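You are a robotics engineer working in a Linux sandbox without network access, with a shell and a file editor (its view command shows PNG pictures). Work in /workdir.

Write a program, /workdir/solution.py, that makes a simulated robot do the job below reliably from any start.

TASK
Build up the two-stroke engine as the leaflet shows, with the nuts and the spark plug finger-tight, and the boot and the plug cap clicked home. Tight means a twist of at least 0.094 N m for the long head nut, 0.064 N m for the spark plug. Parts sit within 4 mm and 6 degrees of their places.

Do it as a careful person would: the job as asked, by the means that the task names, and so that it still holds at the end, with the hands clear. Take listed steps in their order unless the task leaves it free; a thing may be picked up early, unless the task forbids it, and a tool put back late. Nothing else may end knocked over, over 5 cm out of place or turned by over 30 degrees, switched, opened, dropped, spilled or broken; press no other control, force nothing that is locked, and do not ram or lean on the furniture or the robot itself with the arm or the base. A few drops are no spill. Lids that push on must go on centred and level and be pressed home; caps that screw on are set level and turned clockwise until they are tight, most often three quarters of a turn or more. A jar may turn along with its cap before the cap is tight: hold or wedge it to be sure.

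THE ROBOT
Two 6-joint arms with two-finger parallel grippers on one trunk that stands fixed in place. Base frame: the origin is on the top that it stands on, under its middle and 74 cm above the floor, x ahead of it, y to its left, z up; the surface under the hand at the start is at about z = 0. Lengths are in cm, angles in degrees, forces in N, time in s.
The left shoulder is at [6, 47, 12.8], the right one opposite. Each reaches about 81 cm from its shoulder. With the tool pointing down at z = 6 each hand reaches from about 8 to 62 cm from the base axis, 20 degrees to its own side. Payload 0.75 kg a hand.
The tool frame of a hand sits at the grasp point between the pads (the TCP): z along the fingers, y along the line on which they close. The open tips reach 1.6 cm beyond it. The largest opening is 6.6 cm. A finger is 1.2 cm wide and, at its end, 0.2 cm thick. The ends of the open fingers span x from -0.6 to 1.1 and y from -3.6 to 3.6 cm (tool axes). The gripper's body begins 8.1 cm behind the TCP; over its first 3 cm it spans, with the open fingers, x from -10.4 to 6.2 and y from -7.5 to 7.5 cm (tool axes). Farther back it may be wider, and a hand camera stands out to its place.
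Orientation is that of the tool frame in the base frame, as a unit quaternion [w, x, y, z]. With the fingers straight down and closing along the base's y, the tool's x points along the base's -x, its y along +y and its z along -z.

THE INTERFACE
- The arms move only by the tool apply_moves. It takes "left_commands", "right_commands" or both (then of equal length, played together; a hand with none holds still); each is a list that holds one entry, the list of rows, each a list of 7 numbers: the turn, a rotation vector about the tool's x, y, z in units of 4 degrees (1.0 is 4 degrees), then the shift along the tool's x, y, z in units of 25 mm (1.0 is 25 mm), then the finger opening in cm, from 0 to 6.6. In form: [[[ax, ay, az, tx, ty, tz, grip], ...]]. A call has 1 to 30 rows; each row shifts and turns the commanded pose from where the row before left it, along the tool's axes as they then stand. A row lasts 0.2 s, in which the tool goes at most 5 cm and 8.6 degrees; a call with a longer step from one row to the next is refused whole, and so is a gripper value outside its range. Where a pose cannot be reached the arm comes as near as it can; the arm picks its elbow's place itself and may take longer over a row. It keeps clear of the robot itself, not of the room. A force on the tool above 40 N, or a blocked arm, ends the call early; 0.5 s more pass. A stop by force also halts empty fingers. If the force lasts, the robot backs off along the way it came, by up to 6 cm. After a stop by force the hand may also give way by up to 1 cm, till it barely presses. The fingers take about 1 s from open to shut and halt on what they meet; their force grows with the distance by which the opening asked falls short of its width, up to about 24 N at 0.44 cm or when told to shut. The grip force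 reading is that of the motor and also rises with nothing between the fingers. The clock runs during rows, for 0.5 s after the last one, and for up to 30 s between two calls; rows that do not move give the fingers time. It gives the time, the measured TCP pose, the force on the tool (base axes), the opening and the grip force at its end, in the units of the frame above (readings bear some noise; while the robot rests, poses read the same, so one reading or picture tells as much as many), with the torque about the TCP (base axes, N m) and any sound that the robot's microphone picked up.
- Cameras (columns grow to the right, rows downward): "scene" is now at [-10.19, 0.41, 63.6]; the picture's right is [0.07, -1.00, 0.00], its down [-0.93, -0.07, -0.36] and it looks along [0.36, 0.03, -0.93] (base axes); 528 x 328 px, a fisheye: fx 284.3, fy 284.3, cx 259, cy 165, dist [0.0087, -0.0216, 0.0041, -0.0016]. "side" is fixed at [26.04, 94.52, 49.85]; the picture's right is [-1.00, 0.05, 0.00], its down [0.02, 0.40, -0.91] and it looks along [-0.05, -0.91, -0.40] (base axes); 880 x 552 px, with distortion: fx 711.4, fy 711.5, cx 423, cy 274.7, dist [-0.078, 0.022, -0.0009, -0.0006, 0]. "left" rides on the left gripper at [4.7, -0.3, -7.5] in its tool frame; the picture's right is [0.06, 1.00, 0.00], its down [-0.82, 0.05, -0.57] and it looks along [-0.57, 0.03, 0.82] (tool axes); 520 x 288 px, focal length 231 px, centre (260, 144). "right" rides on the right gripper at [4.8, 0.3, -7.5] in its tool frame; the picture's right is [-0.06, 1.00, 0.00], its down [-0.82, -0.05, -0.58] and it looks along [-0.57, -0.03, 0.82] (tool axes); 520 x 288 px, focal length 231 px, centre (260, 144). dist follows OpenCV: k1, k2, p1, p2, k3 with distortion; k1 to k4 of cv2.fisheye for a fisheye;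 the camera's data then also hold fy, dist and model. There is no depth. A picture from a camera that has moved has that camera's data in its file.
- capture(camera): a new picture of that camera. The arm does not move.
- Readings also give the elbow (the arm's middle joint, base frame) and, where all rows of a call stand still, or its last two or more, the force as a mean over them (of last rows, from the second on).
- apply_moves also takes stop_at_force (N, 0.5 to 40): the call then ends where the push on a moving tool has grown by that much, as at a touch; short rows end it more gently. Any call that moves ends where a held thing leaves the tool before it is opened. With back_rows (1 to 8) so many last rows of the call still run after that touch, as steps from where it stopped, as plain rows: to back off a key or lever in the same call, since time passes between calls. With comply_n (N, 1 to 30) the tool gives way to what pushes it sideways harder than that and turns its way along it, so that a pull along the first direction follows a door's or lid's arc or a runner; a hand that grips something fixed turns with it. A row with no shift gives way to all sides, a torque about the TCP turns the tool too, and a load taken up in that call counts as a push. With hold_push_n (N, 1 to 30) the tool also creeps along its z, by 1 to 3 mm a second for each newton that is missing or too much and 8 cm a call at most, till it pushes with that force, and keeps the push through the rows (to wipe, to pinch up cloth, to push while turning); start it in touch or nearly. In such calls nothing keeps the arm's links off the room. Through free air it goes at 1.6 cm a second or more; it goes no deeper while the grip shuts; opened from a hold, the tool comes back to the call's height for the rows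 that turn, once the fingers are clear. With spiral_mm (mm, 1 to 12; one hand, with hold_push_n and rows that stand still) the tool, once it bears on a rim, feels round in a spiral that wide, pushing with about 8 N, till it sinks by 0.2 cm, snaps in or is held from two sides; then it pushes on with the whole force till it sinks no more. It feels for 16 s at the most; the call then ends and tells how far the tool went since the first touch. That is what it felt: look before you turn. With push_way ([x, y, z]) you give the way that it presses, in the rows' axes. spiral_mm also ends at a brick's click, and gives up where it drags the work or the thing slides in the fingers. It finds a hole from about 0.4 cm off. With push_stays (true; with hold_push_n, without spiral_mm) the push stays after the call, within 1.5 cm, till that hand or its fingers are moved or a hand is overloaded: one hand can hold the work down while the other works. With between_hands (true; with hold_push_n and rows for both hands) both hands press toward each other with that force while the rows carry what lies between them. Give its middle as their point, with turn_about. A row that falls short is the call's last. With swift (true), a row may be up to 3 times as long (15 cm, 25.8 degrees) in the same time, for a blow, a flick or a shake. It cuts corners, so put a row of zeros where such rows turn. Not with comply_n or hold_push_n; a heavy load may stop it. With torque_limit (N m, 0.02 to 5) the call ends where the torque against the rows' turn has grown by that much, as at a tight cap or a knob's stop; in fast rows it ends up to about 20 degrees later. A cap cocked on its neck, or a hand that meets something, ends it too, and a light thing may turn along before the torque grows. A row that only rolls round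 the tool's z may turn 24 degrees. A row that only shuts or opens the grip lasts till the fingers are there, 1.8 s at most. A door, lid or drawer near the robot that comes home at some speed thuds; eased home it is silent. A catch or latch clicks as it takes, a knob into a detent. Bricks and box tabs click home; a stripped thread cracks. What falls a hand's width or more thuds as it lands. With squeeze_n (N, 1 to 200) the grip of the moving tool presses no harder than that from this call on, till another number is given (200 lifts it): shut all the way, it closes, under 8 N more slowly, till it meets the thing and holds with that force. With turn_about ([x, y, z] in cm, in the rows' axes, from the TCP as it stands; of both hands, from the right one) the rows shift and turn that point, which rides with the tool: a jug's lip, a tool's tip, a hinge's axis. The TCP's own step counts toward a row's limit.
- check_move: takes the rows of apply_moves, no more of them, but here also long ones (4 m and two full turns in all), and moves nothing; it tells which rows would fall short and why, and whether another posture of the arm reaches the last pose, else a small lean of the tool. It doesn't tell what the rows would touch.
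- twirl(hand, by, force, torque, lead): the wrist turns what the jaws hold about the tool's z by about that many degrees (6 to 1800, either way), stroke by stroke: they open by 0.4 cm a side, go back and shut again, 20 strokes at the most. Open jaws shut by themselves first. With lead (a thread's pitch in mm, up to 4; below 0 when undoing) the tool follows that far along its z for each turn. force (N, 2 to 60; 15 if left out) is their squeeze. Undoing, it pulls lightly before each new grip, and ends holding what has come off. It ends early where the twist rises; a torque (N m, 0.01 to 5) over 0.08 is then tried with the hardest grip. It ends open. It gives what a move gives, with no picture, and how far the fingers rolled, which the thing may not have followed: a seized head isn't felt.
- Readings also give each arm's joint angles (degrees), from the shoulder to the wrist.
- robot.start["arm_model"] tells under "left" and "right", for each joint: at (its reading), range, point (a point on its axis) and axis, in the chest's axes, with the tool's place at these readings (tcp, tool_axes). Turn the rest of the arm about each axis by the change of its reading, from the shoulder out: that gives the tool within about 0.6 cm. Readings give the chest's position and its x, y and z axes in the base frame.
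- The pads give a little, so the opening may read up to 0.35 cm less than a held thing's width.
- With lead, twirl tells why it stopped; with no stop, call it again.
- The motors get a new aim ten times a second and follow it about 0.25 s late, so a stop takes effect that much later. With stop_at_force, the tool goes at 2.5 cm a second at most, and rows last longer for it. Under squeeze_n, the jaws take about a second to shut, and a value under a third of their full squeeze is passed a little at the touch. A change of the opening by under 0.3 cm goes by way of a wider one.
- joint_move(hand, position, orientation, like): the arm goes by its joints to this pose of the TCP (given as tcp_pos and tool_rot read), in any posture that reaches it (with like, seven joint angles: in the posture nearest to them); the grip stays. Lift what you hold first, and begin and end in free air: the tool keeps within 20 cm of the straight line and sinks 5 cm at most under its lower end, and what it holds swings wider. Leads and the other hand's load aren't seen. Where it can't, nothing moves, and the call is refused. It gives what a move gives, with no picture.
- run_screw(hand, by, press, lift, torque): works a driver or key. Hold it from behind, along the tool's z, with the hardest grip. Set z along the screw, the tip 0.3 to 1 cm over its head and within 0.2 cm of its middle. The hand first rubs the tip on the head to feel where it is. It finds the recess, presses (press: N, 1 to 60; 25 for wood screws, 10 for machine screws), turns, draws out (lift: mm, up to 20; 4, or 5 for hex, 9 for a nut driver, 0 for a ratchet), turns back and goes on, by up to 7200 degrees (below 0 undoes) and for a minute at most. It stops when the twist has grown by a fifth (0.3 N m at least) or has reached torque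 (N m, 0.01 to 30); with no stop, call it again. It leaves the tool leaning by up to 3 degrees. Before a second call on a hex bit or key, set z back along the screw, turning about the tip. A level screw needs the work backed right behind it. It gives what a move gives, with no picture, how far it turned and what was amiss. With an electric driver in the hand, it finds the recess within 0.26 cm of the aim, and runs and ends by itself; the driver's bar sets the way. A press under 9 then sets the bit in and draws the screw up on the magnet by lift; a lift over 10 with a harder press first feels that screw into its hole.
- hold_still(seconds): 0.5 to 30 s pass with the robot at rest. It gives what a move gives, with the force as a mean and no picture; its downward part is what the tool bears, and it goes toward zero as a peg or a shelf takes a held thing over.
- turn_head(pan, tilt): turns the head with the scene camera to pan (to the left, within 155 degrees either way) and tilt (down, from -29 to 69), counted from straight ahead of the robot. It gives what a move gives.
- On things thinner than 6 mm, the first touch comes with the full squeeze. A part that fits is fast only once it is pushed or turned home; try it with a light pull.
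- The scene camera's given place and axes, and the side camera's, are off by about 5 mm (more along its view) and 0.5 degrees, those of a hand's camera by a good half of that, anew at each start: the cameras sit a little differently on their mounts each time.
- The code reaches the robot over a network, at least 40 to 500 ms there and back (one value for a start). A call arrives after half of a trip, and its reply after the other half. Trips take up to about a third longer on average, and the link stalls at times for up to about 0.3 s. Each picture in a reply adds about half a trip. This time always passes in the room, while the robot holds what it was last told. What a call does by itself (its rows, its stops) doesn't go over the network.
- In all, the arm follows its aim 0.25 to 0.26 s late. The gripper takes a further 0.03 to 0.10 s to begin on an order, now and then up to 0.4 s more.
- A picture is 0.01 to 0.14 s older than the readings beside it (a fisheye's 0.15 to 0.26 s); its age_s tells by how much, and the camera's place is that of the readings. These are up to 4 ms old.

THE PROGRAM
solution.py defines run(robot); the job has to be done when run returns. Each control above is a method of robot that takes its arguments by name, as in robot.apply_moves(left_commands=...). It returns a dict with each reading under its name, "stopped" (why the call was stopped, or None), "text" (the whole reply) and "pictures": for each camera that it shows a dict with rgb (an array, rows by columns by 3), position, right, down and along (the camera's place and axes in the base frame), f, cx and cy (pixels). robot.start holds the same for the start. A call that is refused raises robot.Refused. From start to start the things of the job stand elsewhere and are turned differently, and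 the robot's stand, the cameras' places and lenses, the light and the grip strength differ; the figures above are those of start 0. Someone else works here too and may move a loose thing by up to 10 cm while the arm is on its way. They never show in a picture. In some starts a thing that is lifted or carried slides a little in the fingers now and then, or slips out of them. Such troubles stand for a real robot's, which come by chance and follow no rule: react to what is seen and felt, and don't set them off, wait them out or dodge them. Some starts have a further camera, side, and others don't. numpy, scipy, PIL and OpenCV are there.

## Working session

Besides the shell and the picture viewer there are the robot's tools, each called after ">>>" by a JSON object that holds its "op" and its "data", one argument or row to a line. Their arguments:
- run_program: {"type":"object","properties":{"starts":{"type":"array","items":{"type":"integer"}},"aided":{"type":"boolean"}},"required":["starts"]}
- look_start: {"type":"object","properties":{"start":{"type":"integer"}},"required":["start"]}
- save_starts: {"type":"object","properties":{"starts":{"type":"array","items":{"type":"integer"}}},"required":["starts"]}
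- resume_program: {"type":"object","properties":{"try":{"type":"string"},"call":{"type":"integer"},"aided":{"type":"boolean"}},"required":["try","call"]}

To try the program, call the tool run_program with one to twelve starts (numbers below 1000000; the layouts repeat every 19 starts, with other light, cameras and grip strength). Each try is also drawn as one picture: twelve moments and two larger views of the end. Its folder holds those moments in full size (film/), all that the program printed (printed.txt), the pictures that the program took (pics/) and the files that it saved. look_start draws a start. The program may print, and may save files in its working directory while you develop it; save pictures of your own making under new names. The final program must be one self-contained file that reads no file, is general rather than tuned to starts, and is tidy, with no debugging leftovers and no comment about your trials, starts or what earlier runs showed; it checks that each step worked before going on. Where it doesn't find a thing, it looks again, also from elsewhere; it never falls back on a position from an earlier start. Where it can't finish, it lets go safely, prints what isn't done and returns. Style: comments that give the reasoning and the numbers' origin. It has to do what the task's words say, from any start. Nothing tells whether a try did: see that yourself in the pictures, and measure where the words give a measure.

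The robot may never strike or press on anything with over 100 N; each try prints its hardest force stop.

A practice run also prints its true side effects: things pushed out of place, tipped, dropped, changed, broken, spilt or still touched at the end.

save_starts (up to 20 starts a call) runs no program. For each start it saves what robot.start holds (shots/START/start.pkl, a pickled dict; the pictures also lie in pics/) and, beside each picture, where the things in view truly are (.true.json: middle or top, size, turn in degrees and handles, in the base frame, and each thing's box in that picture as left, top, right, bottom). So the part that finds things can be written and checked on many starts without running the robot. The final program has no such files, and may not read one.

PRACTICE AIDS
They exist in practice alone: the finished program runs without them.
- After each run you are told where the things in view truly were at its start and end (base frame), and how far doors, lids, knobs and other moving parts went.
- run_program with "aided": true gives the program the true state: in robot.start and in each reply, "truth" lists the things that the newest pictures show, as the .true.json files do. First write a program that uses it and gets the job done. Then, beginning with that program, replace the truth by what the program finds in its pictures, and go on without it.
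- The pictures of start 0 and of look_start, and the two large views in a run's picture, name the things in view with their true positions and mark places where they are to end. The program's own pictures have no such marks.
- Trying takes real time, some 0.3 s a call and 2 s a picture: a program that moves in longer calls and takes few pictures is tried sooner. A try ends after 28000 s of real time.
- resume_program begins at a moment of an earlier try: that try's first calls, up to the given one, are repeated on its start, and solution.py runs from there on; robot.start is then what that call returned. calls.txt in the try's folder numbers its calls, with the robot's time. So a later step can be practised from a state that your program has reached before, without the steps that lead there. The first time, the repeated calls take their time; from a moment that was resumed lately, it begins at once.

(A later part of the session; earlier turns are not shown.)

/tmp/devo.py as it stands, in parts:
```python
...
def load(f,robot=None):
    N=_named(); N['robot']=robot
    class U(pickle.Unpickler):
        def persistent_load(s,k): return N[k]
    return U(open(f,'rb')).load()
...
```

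```bash
cd /workdir; mkdir -p dev/out; cat > dev/crop279.py <<'E'
import json,glob,numpy as np,cv2,sys
run=sys.argv[1]; P=np.array(eval(sys.argv[2])); lo,hi=int(sys.argv[3]),int(sys.argv[4]); out=sys.argv[5]
T=[]
for f in sorted(glob.glob(f'runs/{run}/pics/*.json'),key=lambda s:int(s.split('/')[-1].split('_')[0])):
    b=f.split('/')[-1]; n=int(b.split('_')[0])
    if not lo<=n<=hi or 'scene' in b or 'side' in b or 'true' in b: continue
    c=json.load(open(f)); d=P-np.array(c['position'])
    z=d@c['along']
    if z<3 or z>25: continue
    u=c['cx']+c['f']*(d@c['right'])/z; v=c['cy']+c['f']*(d@c['down'])/z
    if not(0<u<520 and 0<v<288): continue
    im=cv2.imread(f[:-5]+'.png'); r=2.6*c['f']/z; s=100/r
    t=cv2.warpAffine(im,np.array([[s,0,100-s*u],[0,s,100-s*v]]),(200,200),flags=cv2.INTER_CUBIC)
    cv2.putText(t,b[:-5],(2,14),0,.5,(0,255,255),1); T.append(t)
while len(T)%7: T.append(np.zeros((200,200,3),np.uint8))
cv2.imwrite(out,np.vstack([np.hstack(T[i:i+7]) for i in range(0,len(T),7)])); print(len(T))
E
python dev/crop279.py 027_start279 "[32.3,4.1,21.2]" 200 800 dev/out/w279.png
grep -n twirl runs/027_start285/calls.txt | tail -8; ls runs/027_start285/pics | grep png | sort -n | tr '\n' ' ' | cut -c1500-
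```

```text
42
 472_right.png 478_right.png 481_right.png 483_right.png 495_right.png 507_right.png 510_left.png 534_left.png 561_left.png 567_right.png 569_right.png 571_right.png 573_right.png 579_right.png 582_right.png 584_right.png 592_right.png 606_right.png 609_left.png 634_left.png 649_left.png 653_left.png 655_left.png 660_left.png 662_left.png 664_left.png 678_left.png 681_right.png 691_right.png 693_right.png 695_right.png 697_right.png 699_right.png 702_left.png 704_left.png 706_left.png 710_right.png 712_right.png 714_right.png 716_right.png 719_left.png 721_left.png 724_right.png 726_right.png 728_right.png 730_right.png 733_left.png 735_left.png 737_left.png 739_left.png 741_left.png 743_left.png 747_right.png 749_right.png 752_right.png 756_left.png 758_left.png 771_left.png 774_left.png 776_left.png 779_left.png 783_right.png 785_right.png 788_left.png 790_left.png 792_left.png 794_left.png 797_right.png 799_right.png 801_right.png 806_left.png 808_left.png 810_left.png 813_right.png 815_right.png 817_right.png 819_right.png 822_left.png 824_left.png 826_left.png 828_left.png 830_left.png 832_left.png 834_left.png 837_right.png 839_right.png 841_right.png 847_left.png 849_left.png 851_left.png 855_left.png 859_left.png 869_left.png 871_left.png 873_left.png 875_left.png 888_left.png 890_left.png 892_left.png 896_left.png 900_left.png 902_left.png 905_right.png 907_right.png 910_left.png 912_left.png 916_right.png 918_right.png 920_right.png 922_right.png 924_right.png 926_right.png 929_left.png 931_left.png 933_left.png 935_left.png 937_left.png 940_left.png 943_right.png 945_right.png 947_right.png 949_right.png 952_left.png 954_left.png 956_left.png 959_right.png 965_left.png 967_left.png 969_left.png 971_left.png 974_left.png 976_left.png 978_left.png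 981_right.png 983_right.png 985_right.png 988_left.png 991_right.png 993_right.png 995_right.png 997_right.png 999_right.png 1001_right.png 1004_left.png 1006_left.png 1008_left.png 1012_right.png 1014_right.png 1016_right.png 1018_right.png 1020_right.png 1022_right.png 1025_left.png 1027_left.png 1029_left.png 1031_left.png 1033_left.png 1036_right.png 1040_right.png 1046_right.png 
```

View /workdir/dev/out/w279.png

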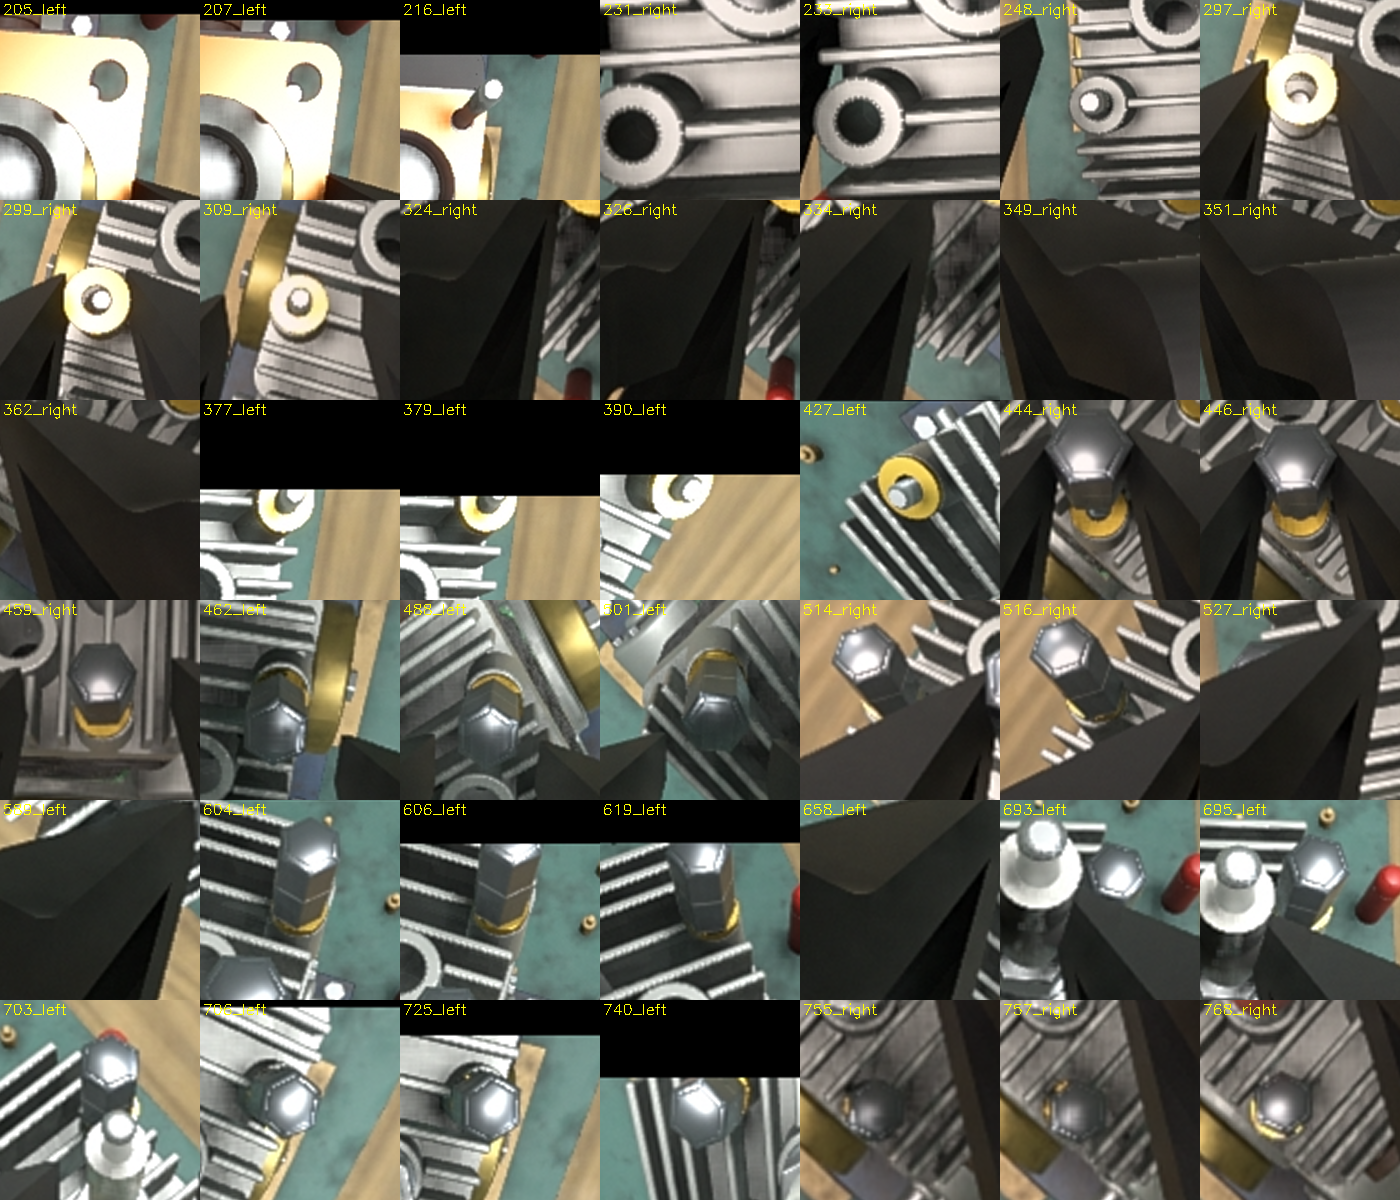

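```bash
cd /workdir; grep -n "looking round\|nothing to turn\|nowhere to be seen\|^def \|^class \|    def " solution.py | sed -n 1,260p
```

```text
21:class Trouble(Exception):
32:def length(v):
36:def unit(v):
40:def turn(rotvec):
45:def rotvec(R):
49:def pose(p=(0, 0, 0), R=None):
57:def inv(T):
61:def place(T, points):
65:def nudged(T, d):
70:def raised(T, height):
74:def spun(T, degrees):
79:def bearing(v):
84:def offset(T, T0):
89:def angle(a, b):
93:def swing(a, b):
102:def thinned(points, spacing):
107:def through_box(low, high, eye, rays):
114:class Solid:
118:    def __init__(self, points, paint, bores=(), edged=True):
125:    def edges(self, step):
146:    def skin(self, spacing):
156:    def entry(self, eye, rays):
175:def ring(r, sides=24, x=0, y=0, phase=0):
180:def prism(outline, z0, z1, paint, **more):
184:def box(x0, x1, y0, y1, z0, z1, paint, **more):
188:def plate(width, length, corner, z0, z1, paint, **more):
194:def lathe(profile, paint, at=(0, 0), sides=24, axis=2, phase=0, **more):
200:def rod(r, h0, h1, paint, at=(0, 0), **more):
204:class Shape:
207:    def __init__(self, solids, step=0.25):
220:    def skin(self, spacing):
224:    def faces(self):
239:    def tree(self):
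242:    def holds(self, point):
245:    def facing(self, eye):
250:    def entry(self, eye, rays):
262:def sample(image, uv):
272:def edge_maps(view):
284:class View:
287:    def __init__(self, picture):
297:    def pixels(self, x, y, z):
306:    def project(self, Q):
310:    def rays(self, uv):
321:    def inside(self, uv, border=2):
324:    def cover(self, shape, T):
335:    def agreement(self, u, v, du, dv, blur):
343:    def nearest_edges(self, uv, normal, reach):
360:class Outline:
364:    def __init__(self, view, shape, T, others=(), limit=1500):
386:    def seen(self, T):
393:    def score(self, T, blur=0):
403:    def misfit(self, T, reach):
415:class Outlines:
418:    def __init__(self, views, shape, T, others, limit):
425:    def score(self, T, blur=0):
428:    def misfit(self, T, reach):
434:def refine(outline, T, d, information, reaches):
448:def slight(T, T0):
454:def many_nudged(T, d):
461:def search(score, covariance, count, keep, blurs=(3, 2, 1.2, 0.7)):
488:def crankcase():
504:def bench():
520:def leaflet():
528:def holes(bore, stud):
532:def barrel():
533:    def stub(r, y0, y1):
544:def head():
554:def reed():
563:def boot():
568:def plug():
574:def cap():
579:def finger(side):
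582:    def section(z):
615:class Kind:
630:    def thread(self):
659:def spread(shift, tilt, rise=None, yaw=None):
664:def about_pivot(lever):
671:def pivoted(covariance, lever):
676:class Unknown:
679:    def __init__(self, belief, value, covariance):
686:    def covariance(self):
689:    def reset(self, value, covariance):
693:    def loosen(self, covariance, keep=1.0):
699:    def shifted(self, d):
703:class Belief:
704:    def __init__(self):
707:    def loosen_together(self, things, covariance):
714:    def linear(self, chain, unknowns):
725:    def learn(self, chain, unknowns, d, H):
744:class Thing(Unknown):
747:    def __init__(self, belief, name, shape, T, covariance):
756:    def T(self):
760:    def middle(self):
783:def about(axis, degrees):
790:def forward(shoulder, q):
801:def corner(side, other, opposite):
806:def inverse(shoulder, T):
808:    def arc(y, x):
818:def leeway(q):
823:def down(newtons):
827:def backed(T, distance):
835:def read_pose(reply, side):
840:class Arm:
841:    def __init__(self, robot, side, belief):
858:    def note(self, reply):
881:    def dropped(self):
885:    def jacobian(self, q, point):
890:    def tool(self):
894:    def camera(self):
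897:    def joints(self, T):
904:    def within_reach(self, T):
913:    def send(self, aims, **options):
938:    def sync(self):
950:    def drag_terms(self, q, way):
958:    def lead(self, q, way=np.zeros(6), push=np.zeros(6)):
963:    def follow(self, path, push=None, **options):
981:    def line(self, T, speed, **options):
989:    def draw_back(self, distance=3):
993:    def gap(self, T, point):
996:    def step(self, T, point, tolerance, **options):
1010:    def settle(self, T, point, tolerance, tries=6):
1018:    def jaws(self, opening):
1027:def hand_points():
1029:    def cover(solid, spacing, radius):
1044:def hand_at(opening):
1058:class Room:
1061:    def __init__(self, scene, arm, without=(), alone=False):
1073:    def points(arm, q, opening, load):
1085:    def clearance(self, q, opening, load=None, enough=2.5, higher=0, slim=1):
1108:    def way_out(self, opening):
1116:    def route(self, goal, margin):
1124:        def free(a, b):
1135:        def lifted(q, height):
1139:        def shortened(way):
1165:def travel(a, b):
1170:def slack_in_fingers(part):
1182:class Scene:
1183:    def __init__(self, robot):
1192:    def other(self, arm):
1195:    def add(self, name, shape, T, covariance):
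1199:    def allow_for_creep(self):
1205:    def floor(self, points):
1210:    def move(self, arm, goal, opening=None, speed=4.5):
1232:    def parked(self, arm):
1235:    def park(self, arm):
1239:    def go(self, arm, T, opening=None, speed=4.5):
1244:    def try_look(self, arm, T, wanted=None, fingers=False):
1249:            print(f"looking round: {trouble}")
1253:    def overview(self):
1259:    def look(self, arm, wanted=None, fingers=False):
1266:    def study(self, view, arm, wanted=None, fingers=False):
1273:        def jaw(side):
1276:        def seen(thing):
1279:        def size(thing):
1283:        def hiding(thing):
1300:    def measure(self, view, shape, seen, unknowns, others, slack=None):
1304:        def chain():
1324:    def fit(self, view, shape, chain, unknowns, others, caution):
1353:def slid_to_fit(view, shape, T, span, step):
1362:def find_engine(scene):
1380:def viewpoint(target, heading, tilt, distance):
1387:def calibrate(scene, arm):
1403:def table_points(scene, spacing):
1418:def sight_lines(scene, lens, camera, fingers, points, within, steep=0.55):
1431:def tour(scene, points, views, sides, distance, most, wanted=None):
1437:    def new_side(lines, earlier):
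1464:def survey(scene, points, views, sides=3, distance=33, most=8):
1474:def hue(rgb):
1487:def ways_to_lie(name):
1498:def lying(scene, shape, R, at):
1504:class Finder:
1507:    def __init__(self, scene, views):
1533:    def compare(self, view):
1555:    def explain(self, shape, T):
1559:    def seeds(self, odd, radius, count):
1575:    def best_views(self, at, radius):
1588:    def silhouettes(self, name, odd, at, views):
1617:    def fit(self, shape, T, views):
1634:    def painted(self, view, paint):
1642:    def best_pose(self, name, poses, views):
1655:    def find(self, name, count):
1685:def find_parts(scene, views, name=None):
1702:def loose_parts(scene, name):
1706:def take_stock(scene):
1722:def seek(scene, name, near):
1731:    raise Trouble("it is nowhere to be seen")
1734:def make_out(scene, arm, part, slack, enough, earlier=()):
1747:def find_stub(scene, barrel):
1752:    def stub_score():
1768:def right_way_round(view, nut):
1780:def look_into(scene, nut):
1800:def grip_poses(height, closings, leans):
1807:def grips_on(part):
1820:def screwed(T, axis, degrees):
1825:def tips_lift(scene, T, width):
1835:class Site:
1839:    def __init__(self, scene, rooms, part, poses, grips, widths, seated=False):
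1878:    def costs(self, n=slice(None)):
1882:    def check(self, a, n, g):
1890:            def gap(opening, slim):
1907:    def opening(self, a, n, g):
1911:def resting_places(scene, room, part):
1931:class Move:
1941:def plan_move(scene, part, seat, regrip):
1950:    def cheapest(there, after, check_after):
1977:        def after():
1980:        def check_after(n):
2003:def approach(scene, part, move):
2031:def pick(scene, part, move, height):
2058:def watch(scene, part):
2063:def let_go(part, T, doubt, opening):
2073:def set_down(scene, part, move):
2077:    def tool(height):
2089:def over_seat(part, seat):
2093:def way_off(part, seat):
2098:def fetch(scene, part, seat, regrip):
2125:class Mating:
2128:    def __init__(self, scene, part, seat, move):
2134:    def tool(self, height):
2137:    def height(self):
2140:    def aim(self, height, failures):
2149:    def dip(self, height, push):
2158:    def lift_off(self, height, failures):
2164:    def lower(self):
2191:    def click(self):
2199:    def start_thread(self):
2216:    def run(self):
2237:def check_seated(scene, arm, part, seat):
2242:    def sits():
2263:def plan_strokes(scene, part, height, opening):
2268:    def longest(fine, smooth):
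2270:        def run_from(i):
2274:    def merit(count, lean):
2296:class Turning:
2299:    def __init__(self, scene, part, seat, grip, spare):
2308:    def tools(self, closings):
2313:    def take_hold(self):
2331:            raise Trouble("the jaws find nothing to turn")
2333:    def release(self):
2339:    def sweep(self, end, step, grip, push, **options):
2347:    def stroke(self, degrees, step, grip):
2356:    def run_down(self):
2368:    def tighten(self):
2382:def screw_home(scene, part, seat):
2411:def recover(scene, part, seat):
2436:def build_in(scene, name, stud):
2441:    def seat():
2471:def clear_away(scene):
2485:def run(robot):
```

```bash
cd /workdir; cat > dev/sheet2.py <<'E'
import sys,cv2,numpy as np,json
run=sys.argv[1]; T=[]
for n in sys.argv[3:]:
    im=cv2.resize(cv2.imread(f'runs/{run}/pics/{n}.png'),(520,288)); cv2.putText(im,n,(3,16),0,.6,(0,255,255),2); T.append(im)
    c=json.load(open(f'runs/{run}/pics/{n}.json')); print(n,c['position'],c['along'])
while len(T)%3: T.append(np.zeros_like(T[0]))
cv2.imwrite(sys.argv[2],np.vstack([np.hstack(T[i:i+3]) for i in range(0,len(T),3)]))
E
python dev/sheet2.py 027_start285 dev/out/s285.png 655_left 660_left 662_left 664_left 678_left 681_right 691_right 1036_right 1040_right 1046_right; sed -n 840,1025p solution.py; sed -n 1205,1260p solution.py; sed -n 1428,1472p solution.py; sed -n 1722,1733p solution.py; sed -n 2296,2496p solution.py; grep -n joint_move runs/027_start*/calls.txt
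```

```text
655_left [28.4, -6.45, 12.9] [0.1553, 0.2568, -0.9539]
660_left [28.99, -6.8, 15.7] [0.1535, 0.2664, -0.9516]
662_left [16.65, 2.45, 34.05] [0.1523, 0.2639, -0.9524]
664_left [16.48, 2.46, 33.06] [0.1465, 0.2572, -0.9552]
678_left [15.42, 2.99, 34.79] [0.2895, 0.1282, -0.9485]
681_right [21.29, 2.47, 34.35] [-0.5675, 0.0748, -0.82]
691_right [15.25, 12.46, 31.52] [-0.0892, -0.0645, -0.9939]
1036_right [33.36, -57.14, 17.55] [-0.2292, 0.7464, -0.6247]
1040_right [31.43, -26.61, 11.63] [0.9328, 0.0691, -0.3538]
1046_right [45.85, -34.7, 8.21] [0.5035, 0.8616, -0.0651]
class Arm:
    def __init__(self, robot, side, belief):
        self.robot, self.side, self.load = robot, side, None
        self.shoulder = np.array([6, 47 if side == "left" else -47, 12.8])
        self.parking = pose((24, self.shoulder[1], 31), DOWN)    # above everything, out of the other's way
        # The true hand is off its readings by a constant error in each joint, a shift of the
        # base, and a small rest that changes with the posture. The camera sits a little off, too.
        self.errors = Unknown(belief, np.zeros(6), 1.8 ** 2 * np.eye(6))
        self.base = Unknown(belief, np.eye(4), spread(0.25, 0.03))
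        self.rest = Unknown(belief, np.zeros(6), spread(0.05, 0.12))
        self.lens = View(robot.start["pictures"][side])
        self.mount = Unknown(belief, inv(read_pose(robot.start, side)) @ self.lens.T, spread(0.3, 0.35))
        self.unknowns = [self.errors, self.base, self.rest, self.mount]
        self.drag, self.drag_doubt = DRAG.copy(), np.diag(DRAG_SPREAD ** 2)
        self.q, self.grip, self.barred = None, WIDE, []    # barred: aims that the robot would not take up
        self.note(robot.start)
        self.aim, self.adrift = self.q, True

    def note(self, reply):
        """Take the joint angles from a reply; the TCP's reading is the finer one and trims them."""
        self.reply, self.width = reply, reply[self.side + "_grip_width"]
        heard = re.findall(r"\b(snap|pop)\b", reply["text"].partition("heard:")[2]) if self.load else ()
        for sound in heard:
            self.load.clicked = sound == "snap"
        q = np.delete(reply[self.side + "_joint angles"], 2)
        if self.side == "left":
            q = q * (-1, 1, 1, -1, 1, -1)
        T = forward(self.shoulder, q)[0]
        weights = 1 / np.array([0.015] * 3 + [0.06] * 3)
        J, gap = self.jacobian(q, np.zeros(3)) * weights[:, None], offset(read_pose(reply, self.side), T) * weights
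        q = q + np.linalg.solve(J.T @ J + np.eye(6) / 0.04 ** 2, J.T @ gap)
        if self.q is not None:
            keep = np.exp(-length(q - self.q) / 25)
            self.rest.value = self.rest.value * keep
            self.rest.loosen((1 - keep ** 2) * spread(0.05, 0.12), keep)
            keep = np.r_[np.ones(4), np.full(6, 0.99 * keep ** 0.4), np.ones(6)]
            self.drag = self.drag * keep
            self.drag_doubt = self.drag_doubt * np.outer(keep, keep) + np.diag((1 - keep ** 2) * DRAG_SPREAD ** 2)
        self.q = q

    @property
    def dropped(self):
        """Whether the jaws have shut on what they should hold; the thinnest grip is 0.9 cm wide."""
        return self.load is not None and self.width < 0.4

    def jacobian(self, q, point):
        """The nudge of a point of the tool for one degree of each joint."""
        T = forward(self.shoulder, q + np.vstack([np.zeros(6), 1e-4 * np.eye(6)]))[0] @ pose(point)
        return np.array([slight(moved, T[0]) for moved in T[1:]]).T / 1e-4

    def tool(self):
        """The true pose of the tool, as far as it is known."""
        return nudged(self.base.value @ forward(self.shoulder, self.q + self.errors.value)[0], self.rest.value)

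    def camera(self):
        return self.tool() @ self.mount.value

    def joints(self, T):
        """The readings at which the tool truly has the pose or poses T."""
        T = np.array(T)
        T[..., :3, 3] -= self.rest.value[:3]
        T[..., :3, :3] = turn(-self.rest.value[3:]) @ T[..., :3, :3]
        return inverse(self.shoulder, inv(self.base.value) @ T) - self.errors.value

    def within_reach(self, T):
        """The pose or poses T, tipped about the pinch toward the shoulder as far as the elbow needs."""
        reach = (UPPER_ARM + FOREARM) * np.cos(np.radians(JOINT_LOW[2] + 4 + self.errors.value[2] - CROOK) / 2)
        T, away = T @ pose(PINCH), T[..., :3, 3] - place(self.base.value, self.shoulder)
        now = corner(1, 1, length(unit(away) - T[..., :3, 2]))
        tips = np.maximum(now - corner(length(away), HAND, reach), 0)[..., None] * unit(np.cross(T[..., :3, 2], away))
        T[..., :3, :3] = Rotation.from_rotvec(tips, degrees=True).as_matrix() @ T[..., :3, :3]
        return T @ pose(-PINCH)

    def send(self, aims, **options):
        """Play one row for each aim, more where a step is too long. False if a torque limit ended it."""
        rows, longest = [], np.array([4.6, 8]) * (3 if options.get("swift") else 1)
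        for aim in aims:
            for parts in itertools.count(1):
                T = forward(self.shoulder, np.linspace(self.aim, aim, parts + 1))[0]
                steps = [(step[:3, 3], rotvec(step)) for step in np.linalg.inv(T[:-1]) @ T[1:]]
                if (length(steps) < longest).all():
                    break
            rows += [[*map(float, spin / 4), *map(float, shift / 2.5), float(self.grip)] for shift, spin in steps]
            self.aim = aim
        for i in range(0, len(rows), 30):
            reply = self.robot.apply_moves(**{self.side + "_commands": [rows[i:i + 30]]}, **options)
            self.note(reply)
            if reply["stopped"] or "short by" in reply["text"]:
                # The robot has put its aim somewhere near the hand, we don't know just where.
                self.aim, self.adrift = self.q, True
                if "torque_limit" in options and "torque" in str(reply["stopped"]):
                    return False
                self.barred += [aims[-1]] * ("short by" in reply["text"])
                raise Trouble(f"the {self.side} arm stopped: {reply['stopped'] or 'out of reach'}")
            if self.dropped:
                raise Trouble("it has slipped out of the fingers")
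        return True

    def sync(self):
        """In free air, a joint move to where the hand is makes its aim known again."""
        aim = self.q + self.lead(self.q)
        T = forward(self.shoulder, aim)[0]
        x, y, z, w = Rotation.from_matrix(T[:3, :3]).as_quat().tolist()
        try:
            self.note(self.robot.joint_move(hand=self.side, position=T[:3, 3].tolist(), orientation=[w, x, y, z],
                                            like=list(self.reply[self.side + "_joint angles"])))
        except self.robot.Refused:
            return    # too near something; the next occasion will do
        self.aim, self.adrift = aim, False

    def drag_terms(self, q, way):
        """The factors of the drag's entries for each joint, at q and moving that way (-1, 0 or 1)."""
        T, elbow = forward(self.shoulder, q + np.vstack([np.zeros(6), 1e-3 * np.eye(6)]))
        heights = np.c_[elbow[:, 2] / 30, (T[:, 2, 3] - HAND * T[:, 2, 2]) / 30, T[:, 2, 2], T[:, 2, 0]]
        levers = (heights[1:] - heights[0]) / np.radians(1e-3)
        levers[:3, 2:] *= STIFFNESS[4] / STIFFNESS[1]
        return np.c_[levers, np.eye(6), np.diag(way)]

    def lead(self, q, way=np.zeros(6), push=np.zeros(6)):
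        """How far the aims must lead q for the hand to bear its load and give a push (N and N m)."""
        wrench = np.r_[(push[:3] + (self.load.weight if self.load else 0) * Z) * np.degrees(0.01), push[3:]]
        return self.drag_terms(q, way) @ self.drag + wrench @ self.jacobian(q, PINCH) / STIFFNESS

    def follow(self, path, push=None, **options):
        """Take the joints through path, a row for each entry, and end with no lead for friction
        left, so that they do not creep on. With no push it is free air, where a miss teaches the drag."""
        steps = np.diff(path, axis=0, prepend=[self.q])
        if np.abs(steps).max() > 35:
            raise Trouble(f"the {self.side} wrist would have to flip")
        ways = np.sign(steps) * (np.abs(steps) > 0.003)
        wrench = np.zeros(6) if push is None else np.asarray(push, float)
        aims = [q + self.lead(q, way, wrench) for q, way in zip(path, ways)]
        done = self.send([*aims, aims[-1], path[-1] + self.lead(path[-1], push=wrench)], **options)
        if done and push is None:
            moved = ways[-1] != 0
            A, miss = self.drag_terms(self.q, ways[-1])[moved], (aims[-1] - self.q - self.lead(self.q, ways[-1]))[moved]
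            gain = self.drag_doubt @ A.T @ np.linalg.inv(A @ self.drag_doubt @ A.T + 0.15 ** 2 * np.eye(len(A)))
            self.drag = self.drag + gain @ np.clip(miss, -0.7, 0.7)
            self.drag_doubt = self.drag_doubt - gain @ A @ self.drag_doubt
        return done

    def line(self, T, speed, **options):
        """Move the tool straight to T by speed cm a row, slowing at the end."""
        here = self.tool()
        d = offset(T, here)
        count = 1 + int(1.5 * max(length(d[:3]), length(d[3:]) / 4) / speed)
        shares = np.sin(np.linspace(0, np.pi / 2, count + 1)[1:])
        return self.follow(self.joints(many_nudged(here, np.outer(shares, d))), **options)

    def draw_back(self, distance=3):
        """Take the open fingers off the part between them."""
        self.line(self.within_reach(backed(self.tool(), distance)), 0.8, push=down(0))

    def gap(self, T, point):
        return offset(T @ pose(point), self.tool() @ pose(point))

    def step(self, T, point, tolerance, **options):
        """Move a point of the tool, and its axes, toward where they are in T. tolerance holds six
        lengths and angles that count alike. Every joint that moves ends a little off, so only those
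        move that are expected to do more good than harm. False if there are none."""
        gap = self.gap(T, point) / tolerance
        J = self.jacobian(self.q + self.errors.value, point) / np.array(tolerance)[:, None]
        best, change = gap @ gap - 0.5, None
        for chosen in list(itertools.product((0, 1), repeat=6))[1:]:
            turns = np.linalg.lstsq(J * chosen, gap, rcond=None)[0]
            loss = ((gap - J @ turns) ** 2).sum() + ((JITTER * J * chosen) ** 2).sum()
            if loss < best and np.abs(turns).max() < 10:
                best, change = loss, turns * chosen
        return change is not None and self.follow([self.q + 0.6 * change, self.q + change], **options)

    def settle(self, T, point, tolerance, tries=6):
        """Take steps till the point is within tolerance or none would help. If two steps leave it
        2 mm too high, something is in the way."""
        for steps in range(tries):
            gap = self.gap(T, point)
            if np.abs(gap / tolerance).max() < 1 or steps > 1 and gap[2] < -0.2 or not self.step(T, point, tolerance):
                return

    def jaws(self, opening):
        self.grip = float(np.clip(opening, 0, WIDE))
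        self.send([self.aim] * 2)


# ======================================================================================
# The scene: looking at the things, and moving a hand among them without touching any.
# ======================================================================================
    def floor(self, points):
        """The height of the mat or the table under the points."""
        p = place(inv(self.bench.T), points)[..., :2]
        return self.bench.T[2, 3] + MAT_HIGH[2] * ((p > MAT_LOW[:2]) & (p < MAT_HIGH[:2])).all(-1)

    def move(self, arm, goal, opening=None, speed=4.5):
        """Take the arm round the obstacles to the joint angles goal, by up to speed cm a row."""
        if arm.adrift:
            arm.sync()
        room, opening = Room(self, arm), opening or arm.grip
        # Quick moves stray by some mm, so fingers that are still close to something first back off slowly.
        for _ in range(0 if arm.load else 2):
            distance = room.way_out(opening)
            if distance:
                arm.draw_back(distance)
        arm.grip = opening
        way = leeway(goal) > -3 and (room.route(goal, self.margin) or room.route(goal, 0.6 * self.margin))
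        if not way:
            raise Trouble(f"the {arm.side} arm finds no way")
        path = []
        for a, b in zip(way, way[1:]):
            # Speed up and slow down within about three rows.
            count = 3 + int(max(travel(a, b) / speed, np.abs(a - b).max() / (4 * speed)))
            pace = np.minimum(np.minimum(np.arange(count), np.arange(count)[::-1]) + 0.5, 2.5).cumsum()
            path += list(a + np.outer(pace / pace[-1], b - a))
        arm.follow(path, swift=True)

    def parked(self, arm):
        return travel(arm.q, arm.joints(arm.parking)) < 8

    def park(self, arm):
        if not self.parked(arm):
            self.move(arm, arm.joints(arm.parking))

    def go(self, arm, T, opening=None, speed=4.5):
        """Take the tool to the pose T. One arm works at a time, so the other is parked first."""
        self.park(self.other(arm))
        self.move(arm, arm.joints(T), opening, speed)

    def try_look(self, arm, T, wanted=None, fingers=False):
        """Go to T with open jaws and look. None if the arm does not get there: another place may do."""
        try:
            self.go(arm, T, WIDE)
        except Trouble as trouble:
            print(f"looking round: {trouble}")
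            return None
        return self.look(arm, wanted, fingers)

    def overview(self):
        """A picture from the head, whose camera is off by about 5 mm and half a degree."""
        view = View(self.robot.capture(camera="scene")["pictures"]["scene"])
        self.head.reset(view.T, spread(0.6, 0.5))
        return view

    def look(self, arm, wanted=None, fingers=False):
        """Take a picture with the hand's camera and learn from the known things in it.
    return lines * (clear & (lines[:, 2] < -steep))[:, None]


def tour(scene, points, views, sides, distance, most, wanted=None):
    """Take a hand's camera to the viewpoints that add most to the views, one after the other, till
    the points have been seen from that many sides. Yields the view from each."""
    rng, within = scene.rng, 1.5 * distance
    seen = [sight_lines(scene, v, scene.bench.T @ v.on_bench, v.fingers, points, within) for v in views]

    def new_side(lines, earlier):
        return lines.any(1) & np.all([(lines * other).sum(1) < 0.94 for other in earlier] or True, axis=0)
    count = np.sum([new_side(lines, seen[:i]) for i, lines in enumerate(seen)] or [np.zeros(len(points))], axis=0)
    options = []
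    for arm in scene.arms if (count < sides).any() else ():
        jaws = [(FINGERS[side], inv(arm.mount.value) @ pose((0, side * WIDE / 2, 0))) for side in FINGERS]
        tools = np.array([viewpoint(p, rng.uniform(0, 360), rng.uniform(-45, 20), distance)
                          for p in points[rng.integers(len(points), size=300)]])
        q, room = arm.joints(tools), Room(scene, arm, alone=True)
        for i in np.nonzero(leeway(q) > 3)[0][:70]:
            if room.clearance(q[i][None], WIDE, enough=3)[0] >= 2.5:
                lines = sight_lines(scene, arm.lens, tools[i] @ arm.mount.value, jaws, points, within)
                options.append((arm, q[i], tools[i], lines))
    for _ in range(min(most, len(options))):
        gains = np.array([new_side(lines, seen) @ (0.6 ** count * (count < sides)) for *_, lines in options])
        unparked = {arm: travel(arm.q, arm.joints(arm.parking)) for arm in scene.arms}
        best = np.argmax(gains / [80 + travel(arm.q, q) + unparked[scene.other(arm)] for arm, q, *_ in options])
        if gains[best] < 0.2 * len(points) / max(most, 8):
            return
        arm, _, T, lines = options.pop(best)
        view = scene.try_look(arm, T, wanted)
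        if view:
            yield view
            count = count + new_side(lines, seen)
            seen.append(lines)


def survey(scene, points, views, sides=3, distance=33, most=8):
    """The views, and as many more as it takes to see the points well."""
    return views + list(tour(scene, points, views, sides, distance, most))


# ======================================================================================
# Finding the parts: whatever differs in colour from the table and the mat is tried against
# each part's silhouettes in each way that it can lie, and the best are fitted by their edges.
# ======================================================================================
def seek(scene, name, near):
    """Look afresh for a part: round the place near, if given, then all over the table, then from lower down."""
    (points, free), views = table_points(scene, 2.5), []
    for radius, distance, most in ((14, 30, 4), (np.inf, 33, 9), (np.inf, 23, 16))[near is None:]:
        around = free if near is None else free & (length((points - near)[:, :2]) < radius)
        views = survey(scene, points[around], views, 3, distance, most) if around.any() else views
        views = find_parts(scene, views, name) if views else views
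        if loose_parts(scene, name):
            return
    raise Trouble("it is nowhere to be seen")


class Turning:
    """Turns a nut or the plug clockwise on its thread. While they turn, the jaws open by up to spare."""

    def __init__(self, scene, part, seat, grip, spare):
        self.scene, self.part, self.seat, self.kind = scene, part, seat, KINDS[part.name]
        self.height, self.width, closings = grip
        self.arm, self.lean, self.first, self.last = plan_strokes(scene, part, self.height, self.width + spare)
        self.opening = self.width + max(spare, 0.8)
        self.same = 5 if closings is ROUND else 60    # degrees between like grips
        self.at = self.first - (self.first - bearing(part.T[:, 0]) - 30) % self.same    # the jaws' direction
        self.clear = part.shape.high[2] - self.height + 1.3    # the way back till the fingertips are over the part

    def tools(self, closings):
        over = self.kind.let_go * max(1 - self.part.turned / self.kind.thread, 0)
        grips = grip_poses(self.height, closings, [self.lean])
        return self.arm.within_reach(pose(self.seat()[:3, 3] + over * Z) @ grips)

    def take_hold(self):
        scene, arm, part = self.scene, self.arm, self.part
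        scene.go(arm, arm.within_reach(backed(self.tools([self.at])[0], self.clear)), self.opening)
        scene.look(arm, {part: None})
        T, tolerance = self.tools([self.at])[0], np.array([0.08, 0.08, 0.15, 1, 1, 3])
        arm.line(raised(T, 0.2), 0.7)
        for last in (False, False, True):
            arm.settle(T, PINCH, tolerance, 3)
            arm.jaws(0)
            too_high = -arm.gap(T, PINCH)[2]
            if last or abs(too_high) < 0.45:
                break
            # A fingertip has landed on the part, or the stretched arm has sagged: come down afresh.
            arm.jaws(self.opening)
            arm.settle(raised(T, max(too_high, 0) + 0.3), PINCH, tolerance, 3)
        if arm.width < self.width - 0.4:
            if part.turned <= FIRST_TURN:
                scene.things.remove(part)    # it never got onto its thread
            raise Trouble("the jaws find nothing to turn")

    def release(self):
        self.arm.follow([self.arm.q], push=down(0))
        self.arm.jaws(self.opening)
        self.arm.draw_back(self.clear)
        self.scene.allow_for_creep()

    def sweep(self, end, step, grip, push, **options):
        """Work the jaws, then turn them to the direction end by step degrees a row."""
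        arm = self.arm
        path = arm.joints(self.tools(np.linspace(self.at, end, 2 + int(abs(end - self.at) / step))[1:]))
        ways, arm.grip = np.sign(np.diff(path, axis=0, prepend=[arm.q])), grip
        aims = [q + arm.lead(q, way, down(push)) for q, way in zip(path, ways)]
        return arm.send([arm.aim] + aims, swift=True, **options)

    def stroke(self, degrees, step, grip):
        """Turn the part on by up to so many degrees. False if the twist stopped it."""
        free = self.sweep(max(self.at - degrees, self.last), step, grip, 3, torque_limit=1.4 * self.kind.tight)
        moved = (self.at - bearing(self.arm.tool()[:, 1]) + 15) % 360 - 15
        self.at -= moved
        self.part.turned += moved
        self.part.value = spun(self.part.T, -moved)
        return free

    def run_down(self):
        """Quick strokes till nearly home, in a grip so light that it would slip before it did harm."""
        pace, free = 21 - 0.4 * abs(self.lean), True
        self.take_hold()
        while free and self.part.turned < self.kind.thread - 80:
            if self.at - self.last < 30:
                start = self.at + (self.first + 2 - self.at) // self.same * self.same
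                self.sweep(start, 1.2 * pace, self.opening, 0)
                self.at = start
            free = self.stroke(self.kind.thread - 40 - self.part.turned, pace, self.width - 0.3)
        self.release()

    def tighten(self):
        """Short, slow strokes in the full grip, as far as the wrist can turn. True once it is tight: either
        the twist stops two strokes in a row, or the hexagon's corners pry the jaws apart. That takes the
        squeeze (20 N or more) times the hexagon's side (0.7 cm or more), which is over what the task asks."""
        self.take_hold()
        stops, narrowest, tight = 0, self.arm.width, False
        while not tight and self.at - self.last > 5:
            stops = 0 if self.stroke(20, 2 if stops else 3.5, 0) else stops + 1
            narrowest = min(narrowest, self.arm.width)
            tight = stops > 1 or self.arm.width > max(narrowest + 0.09, self.width + 0.06)
        self.release()
        return tight


def screw_home(scene, part, seat):
    """Turn a nut or the plug till it is tight."""
    kind, tight = KINDS[part.name], False
    most = max(kind.thread, part.turned) + 720
    while not tight:
        if part.turned > most:
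            raise Trouble("it does not get tight")
        if part.turned < kind.thread - 120:
            Turning(scene, part, seat, kind.grips[0], 1.4).run_down()
        turning = Turning(scene, part, seat, kind.hexagon, 0.25)
        tight = turning.tighten()
    part.reset(spun(seat(), bearing((inv(seat()) @ part.T)[:, 0])), spread(0.06, 0.5, 0.05, 8))
    # Tight after too few turns may mean a crossed thread, and then the part stands too high.
    early = part.turned < 0.75 * kind.thread
    seen = make_out(scene, turning.arm, part, spread(0.1, 2, 0.3, 15), 0.3 if early else -1)
    if early and (seen is None or (part.T - seat())[2, 3] > 0.3):
        raise Trouble("it is stuck before it is home")
    print(f"{part.name}: tight after {part.turned:.0f} degrees")


# ======================================================================================
# The job, in the leaflet's order.
# ======================================================================================

STEPS = ([(name, (0, 0)) for name in ("reed block", "boot", "green gasket", "barrel", "copper gasket", "head")]
         + [(name, stud) for name in ("washer", "nut") for stud in STUDS]
         + [("spark plug", (0, 0)), ("plug cap", (0, 0))])


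def recover(scene, part, seat):
    """After a mishap, find out whether the part is still held, and draw the working hand clear."""
    scene.mishaps += 1
    reply = scene.robot.hold_still(seconds=1)
    for arm in scene.arms:
        arm.note(reply)
        if arm.dropped:
            # What slips out over its seat has most likely slid down onto it.
            T, part.built_in = part.T, over_seat(part, seat())
            arm.load = part.hand = None
            part.reset(spun(seat(), bearing(T[:, 0])) if part.built_in else T, spread(0.1, 1, 0.1, 3))
            if not part.built_in:
                scene.things.remove(part)
        if arm.load and part.clicked:
            part.built_in = True
            let_go(part, spun(seat(), bearing(part.T[:, 0])), spread(0.06, 0.5, 0.05, 1), arm.width + 1)
        elif arm.load:
            height = way_off(part, seat()) if over_seat(part, seat()) else 6 - part.middle[2]
            arm.line(raised(arm.tool(), max(height, 0)), 0.5, push=down(0))
        elif not scene.parked(arm):
            arm.jaws(max(arm.width + 1.2, arm.grip))
            if Room(scene, arm).clearance(arm.q[None], arm.grip)[0] < 1.5:
                arm.draw_back()


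def build_in(scene, name, stud):
    """One step of the leaflet, tried up to eight times."""
    kind, part, scene.mishaps = KINDS[name], None, 0
    base = next(t for t in scene.things if t.name == kind.on)

    def seat():
        # Nothing on the engine is tilted, so only the place is taken from the part below.
        return pose(place(base.T, np.add(kind.seat, (*stud, 0))), scene.crankcase.T[:3, :3])
    for attempt in range(8):
        try:
            # A part that lies on the table and has failed twice may have been misread, so it is sought afresh.
            afresh = attempt > 0 and attempt % 2 == 0
            if afresh and name in SCATTERED and part in scene.things and not part.hand and not over_seat(part, seat()):
                scene.things.remove(part)
            if part not in scene.things:
                if not loose_parts(scene, name):
                    seek(scene, name, part and part.middle)
                part = loose_parts(scene, name)[0]
            arm = None
            if not part.built_in:
                # A fresh grip often helps, but flat parts are hard to get off the table again.
                move = fetch(scene, part, seat(), afresh and part.shape.high[2] > 1)
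                arm = move.arm
                Mating(scene, part, seat, move).run()
            check_seated(scene, arm, part, seat)
            if kind.pitch:
                screw_home(scene, part, seat)
            return
        except Exception as trouble:    # also a refused call or a fit that breaks down: another try may do
            print(f"{name}: {trouble}")
            with contextlib.suppress(Trouble, scene.robot.Refused):
                recover(scene, part, seat)
    raise Trouble(f"the {name} could not be built in")


def clear_away(scene):
    """Set down whatever is still held, and take the hands out of the way."""
    for arm in 3 * sorted(scene.arms, key=scene.parked):    # three tries each
        try:
            if arm.dropped:
                arm.load = None
            if arm.load:
                set_down(scene, arm.load, plan_move(scene, arm.load, scene.crankcase.T, regrip=True))
            scene.park(arm)
        except (Trouble, scene.robot.Refused) as trouble:
            print(f"clearing away: {trouble}")
            scene.mishaps += 1


def run(robot):
    scene, steps = Scene(robot), list(STEPS)
    try:
        take_stock(scene)
        while steps:
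            build_in(scene, *steps[0])
            del steps[0]
        print("The engine is built up.")
    except Exception as trouble:    # whatever the cause, the hands are still taken clear
        print(f"Stopped, because {trouble}. Not built in: {', '.join(name for name, _ in steps)}.")
    if scene.crankcase:
        clear_away(scene)
runs/027_start266/calls.txt:1:1 0.8 s joint_move
runs/027_start266/calls.txt:3:3 3.3 s joint_move
runs/027_start266/calls.txt:738:738 1764.3 s joint_move
runs/027_start267/calls.txt:1:1 0.9 s joint_move
runs/027_start267/calls.txt:3:3 6.3 s joint_move
runs/027_start267/calls.txt:598:598 1522.7 s joint_move
runs/027_start267/calls.txt:722:722 1874.8 s joint_move
runs/027_start268/calls.txt:1:1 0.8 s joint_move
runs/027_start268/calls.txt:3:3 3.3 s joint_move
runs/027_start268/calls.txt:478:478 1060.1 s joint_move
runs/027_start268/calls.txt:492:492 1094.3 s joint_move
runs/027_start268/calls.txt:738:738 1788.8 s joint_move
runs/027_start269/calls.txt:1:1 0.8 s joint_move
runs/027_start269/calls.txt:3:3 3.2 s joint_move
runs/027_start270/calls.txt:1:1 0.8 s joint_move
runs/027_start270/calls.txt:3:3 3.3 s joint_move
runs/027_start270/calls.txt:460:460 1029.7 s joint_move
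runs/027_start270/calls.txt:475:475 1052.2 s joint_move
runs/027_start270/calls.txt:665:665 1571.1 s joint_move
runs/027_start272/calls.txt:1:1 0.9 s joint_move
runs/027_start272/calls.txt:3:3 6.2 s joint_move
runs/027_start272/calls.txt:765:765 1814.3 s joint_move
runs/027_start273/calls.txt:1:1 0.9 s joint_move
runs/027_start273/calls.txt:3:3 3.6 s joint_move
runs/027_start275/calls.txt:1:1 0.8 s joint_move
runs/027_start275/calls.txt:3:3 3.4 s joint_move
runs/027_start275/calls.txt:413:413 879.9 s joint_move
runs/027_start276/calls.txt:1:1 0.8 s joint_move
runs/027_start276/calls.txt:3:3 3.1 s joint_move
runs/027_start279/calls.txt:1:1 0.8 s joint_move
runs/027_start279/calls.txt:3:3 3.2 s joint_move
runs/027_start279/calls.txt:679:679 1576.3 s joint_move
runs/027_start283/calls.txt:1:1 0.8 s joint_move
runs/027_start283/calls.txt:3:3 3.2 s joint_move
runs/027_start283/calls.txt:511:511 1090.8 s joint_move
runs/027_start285/calls.txt:1:1 0.8 s joint_move
runs/027_start285/calls.txt:3:3 3.2 s joint_move
runs/027_start285/calls.txt:219:219 460.1 s joint_move
runs/027_start285/calls.txt:702:702 1559.5 s joint_move
runs/027_start285/calls.txt:705:705 1574.7 s joint_move
runs/027_start285/calls.txt:710:710 1583.8 s joint_move
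runs/027_start285/calls.txt:799:799 1834.9 s joint_move
runs/027_start285/calls.txt:805:805 1849.2 s joint_move
runs/027_start285/calls.txt:818:818 1887.4 s joint_move
runs/027_start285/calls.txt:822:822 1894.5 s joint_move
runs/027_start285/calls.txt:972:972 2268.7 s joint_move
runs/027_start285/calls.txt:976:976 2282.8 s joint_move
runs/027_start285/calls.txt:978:978 2290.2 s joint_move
```

View /workdir/dev/out/s285.png

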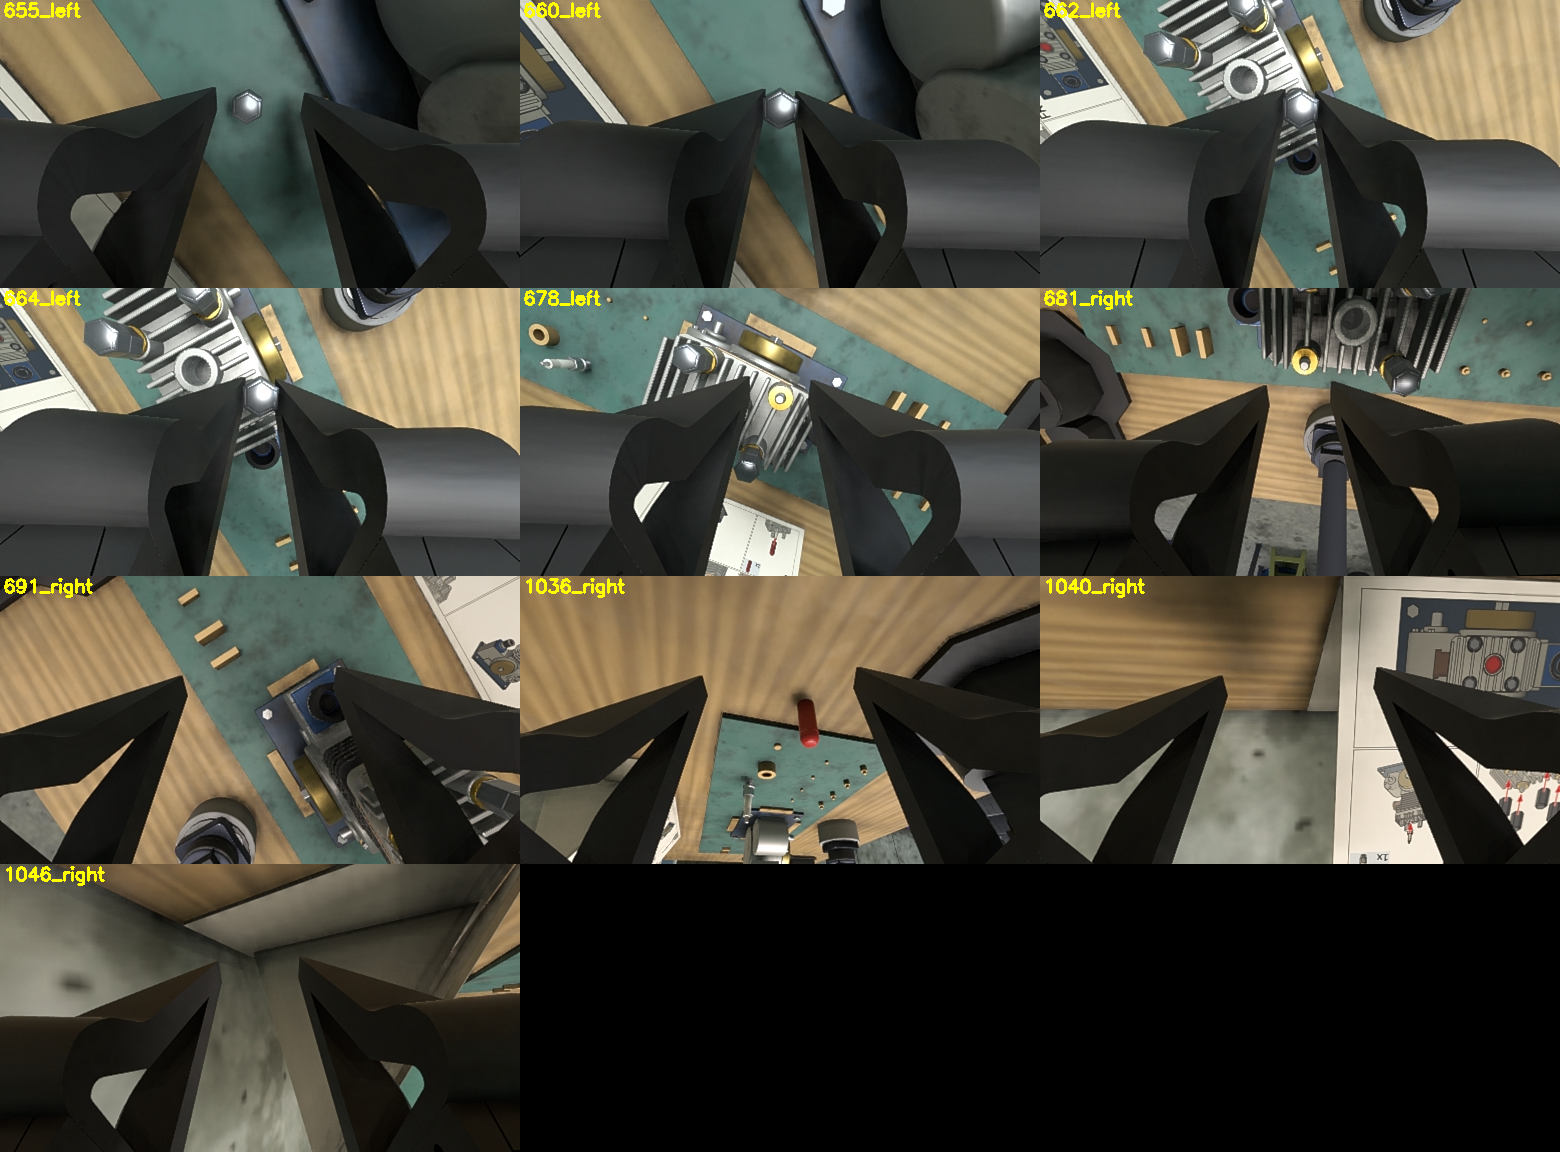

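```bash
cd /workdir; python -m py_compile solution.py && echo compiles; for d in runs/027_start*; do cmp -s $d/solution.py solution.py && echo -n "same  " || echo -n "DIFF  "; echo "$d: $(tail -1 $d/printed.txt)"; done; grep -nE "^import|^from" solution.py; grep -niE "open\(|imread|imwrite|pickle|np\.(load|save)|truth|debug|todo|\btrial|start [0-9]|earlier run" solution.py; grep -hvE "tight after|built up" runs/027_start{266,267,268,269,270,272,273,275,276,279,283}/printed.txt | cut -c1-150
```

```text
compiles
same  runs/027_start266: The engine is built up.
same  runs/027_start267: The engine is built up.
same  runs/027_start268: The engine is built up.
same  runs/027_start269: The engine is built up.
same  runs/027_start270: The engine is built up.
same  runs/027_start272: The engine is built up.
same  runs/027_start273: The engine is built up.
same  runs/027_start275: The engine is built up.
same  runs/027_start276: The engine is built up.
same  runs/027_start279: The engine is built up.
same  runs/027_start283: The engine is built up.
same  runs/027_start285: Stopped, because the nut could not be built in. Not built in: nut, spark plug, plug cap.
8:import contextlib
9:import functools
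10:import itertools
11:import re
12:from collections import Counter
13:from dataclasses import dataclass
15:import cv2
16:import numpy as np
17:from scipy.spatial import ConvexHull, cKDTree
18:from scipy.spatial.transform import Rotation
head: no grip can be found
head: no grip can be found
nut: it is not where it was
nut: the left arm stopped: stopped in row 5 (left hand): the force on the tool passed its limit at 40 N (the readings are from after the stop); the co
nut: it is not where it was
nut: it is not where it was
nut: the left arm stopped: stopped in row 5 (left hand): the held thing left the tool; the commanded pose is now the measured one
nut: its thread does not catch
nut: its thread does not catch
nut: it is not where it was
nut: the right wrist would have to flip
```

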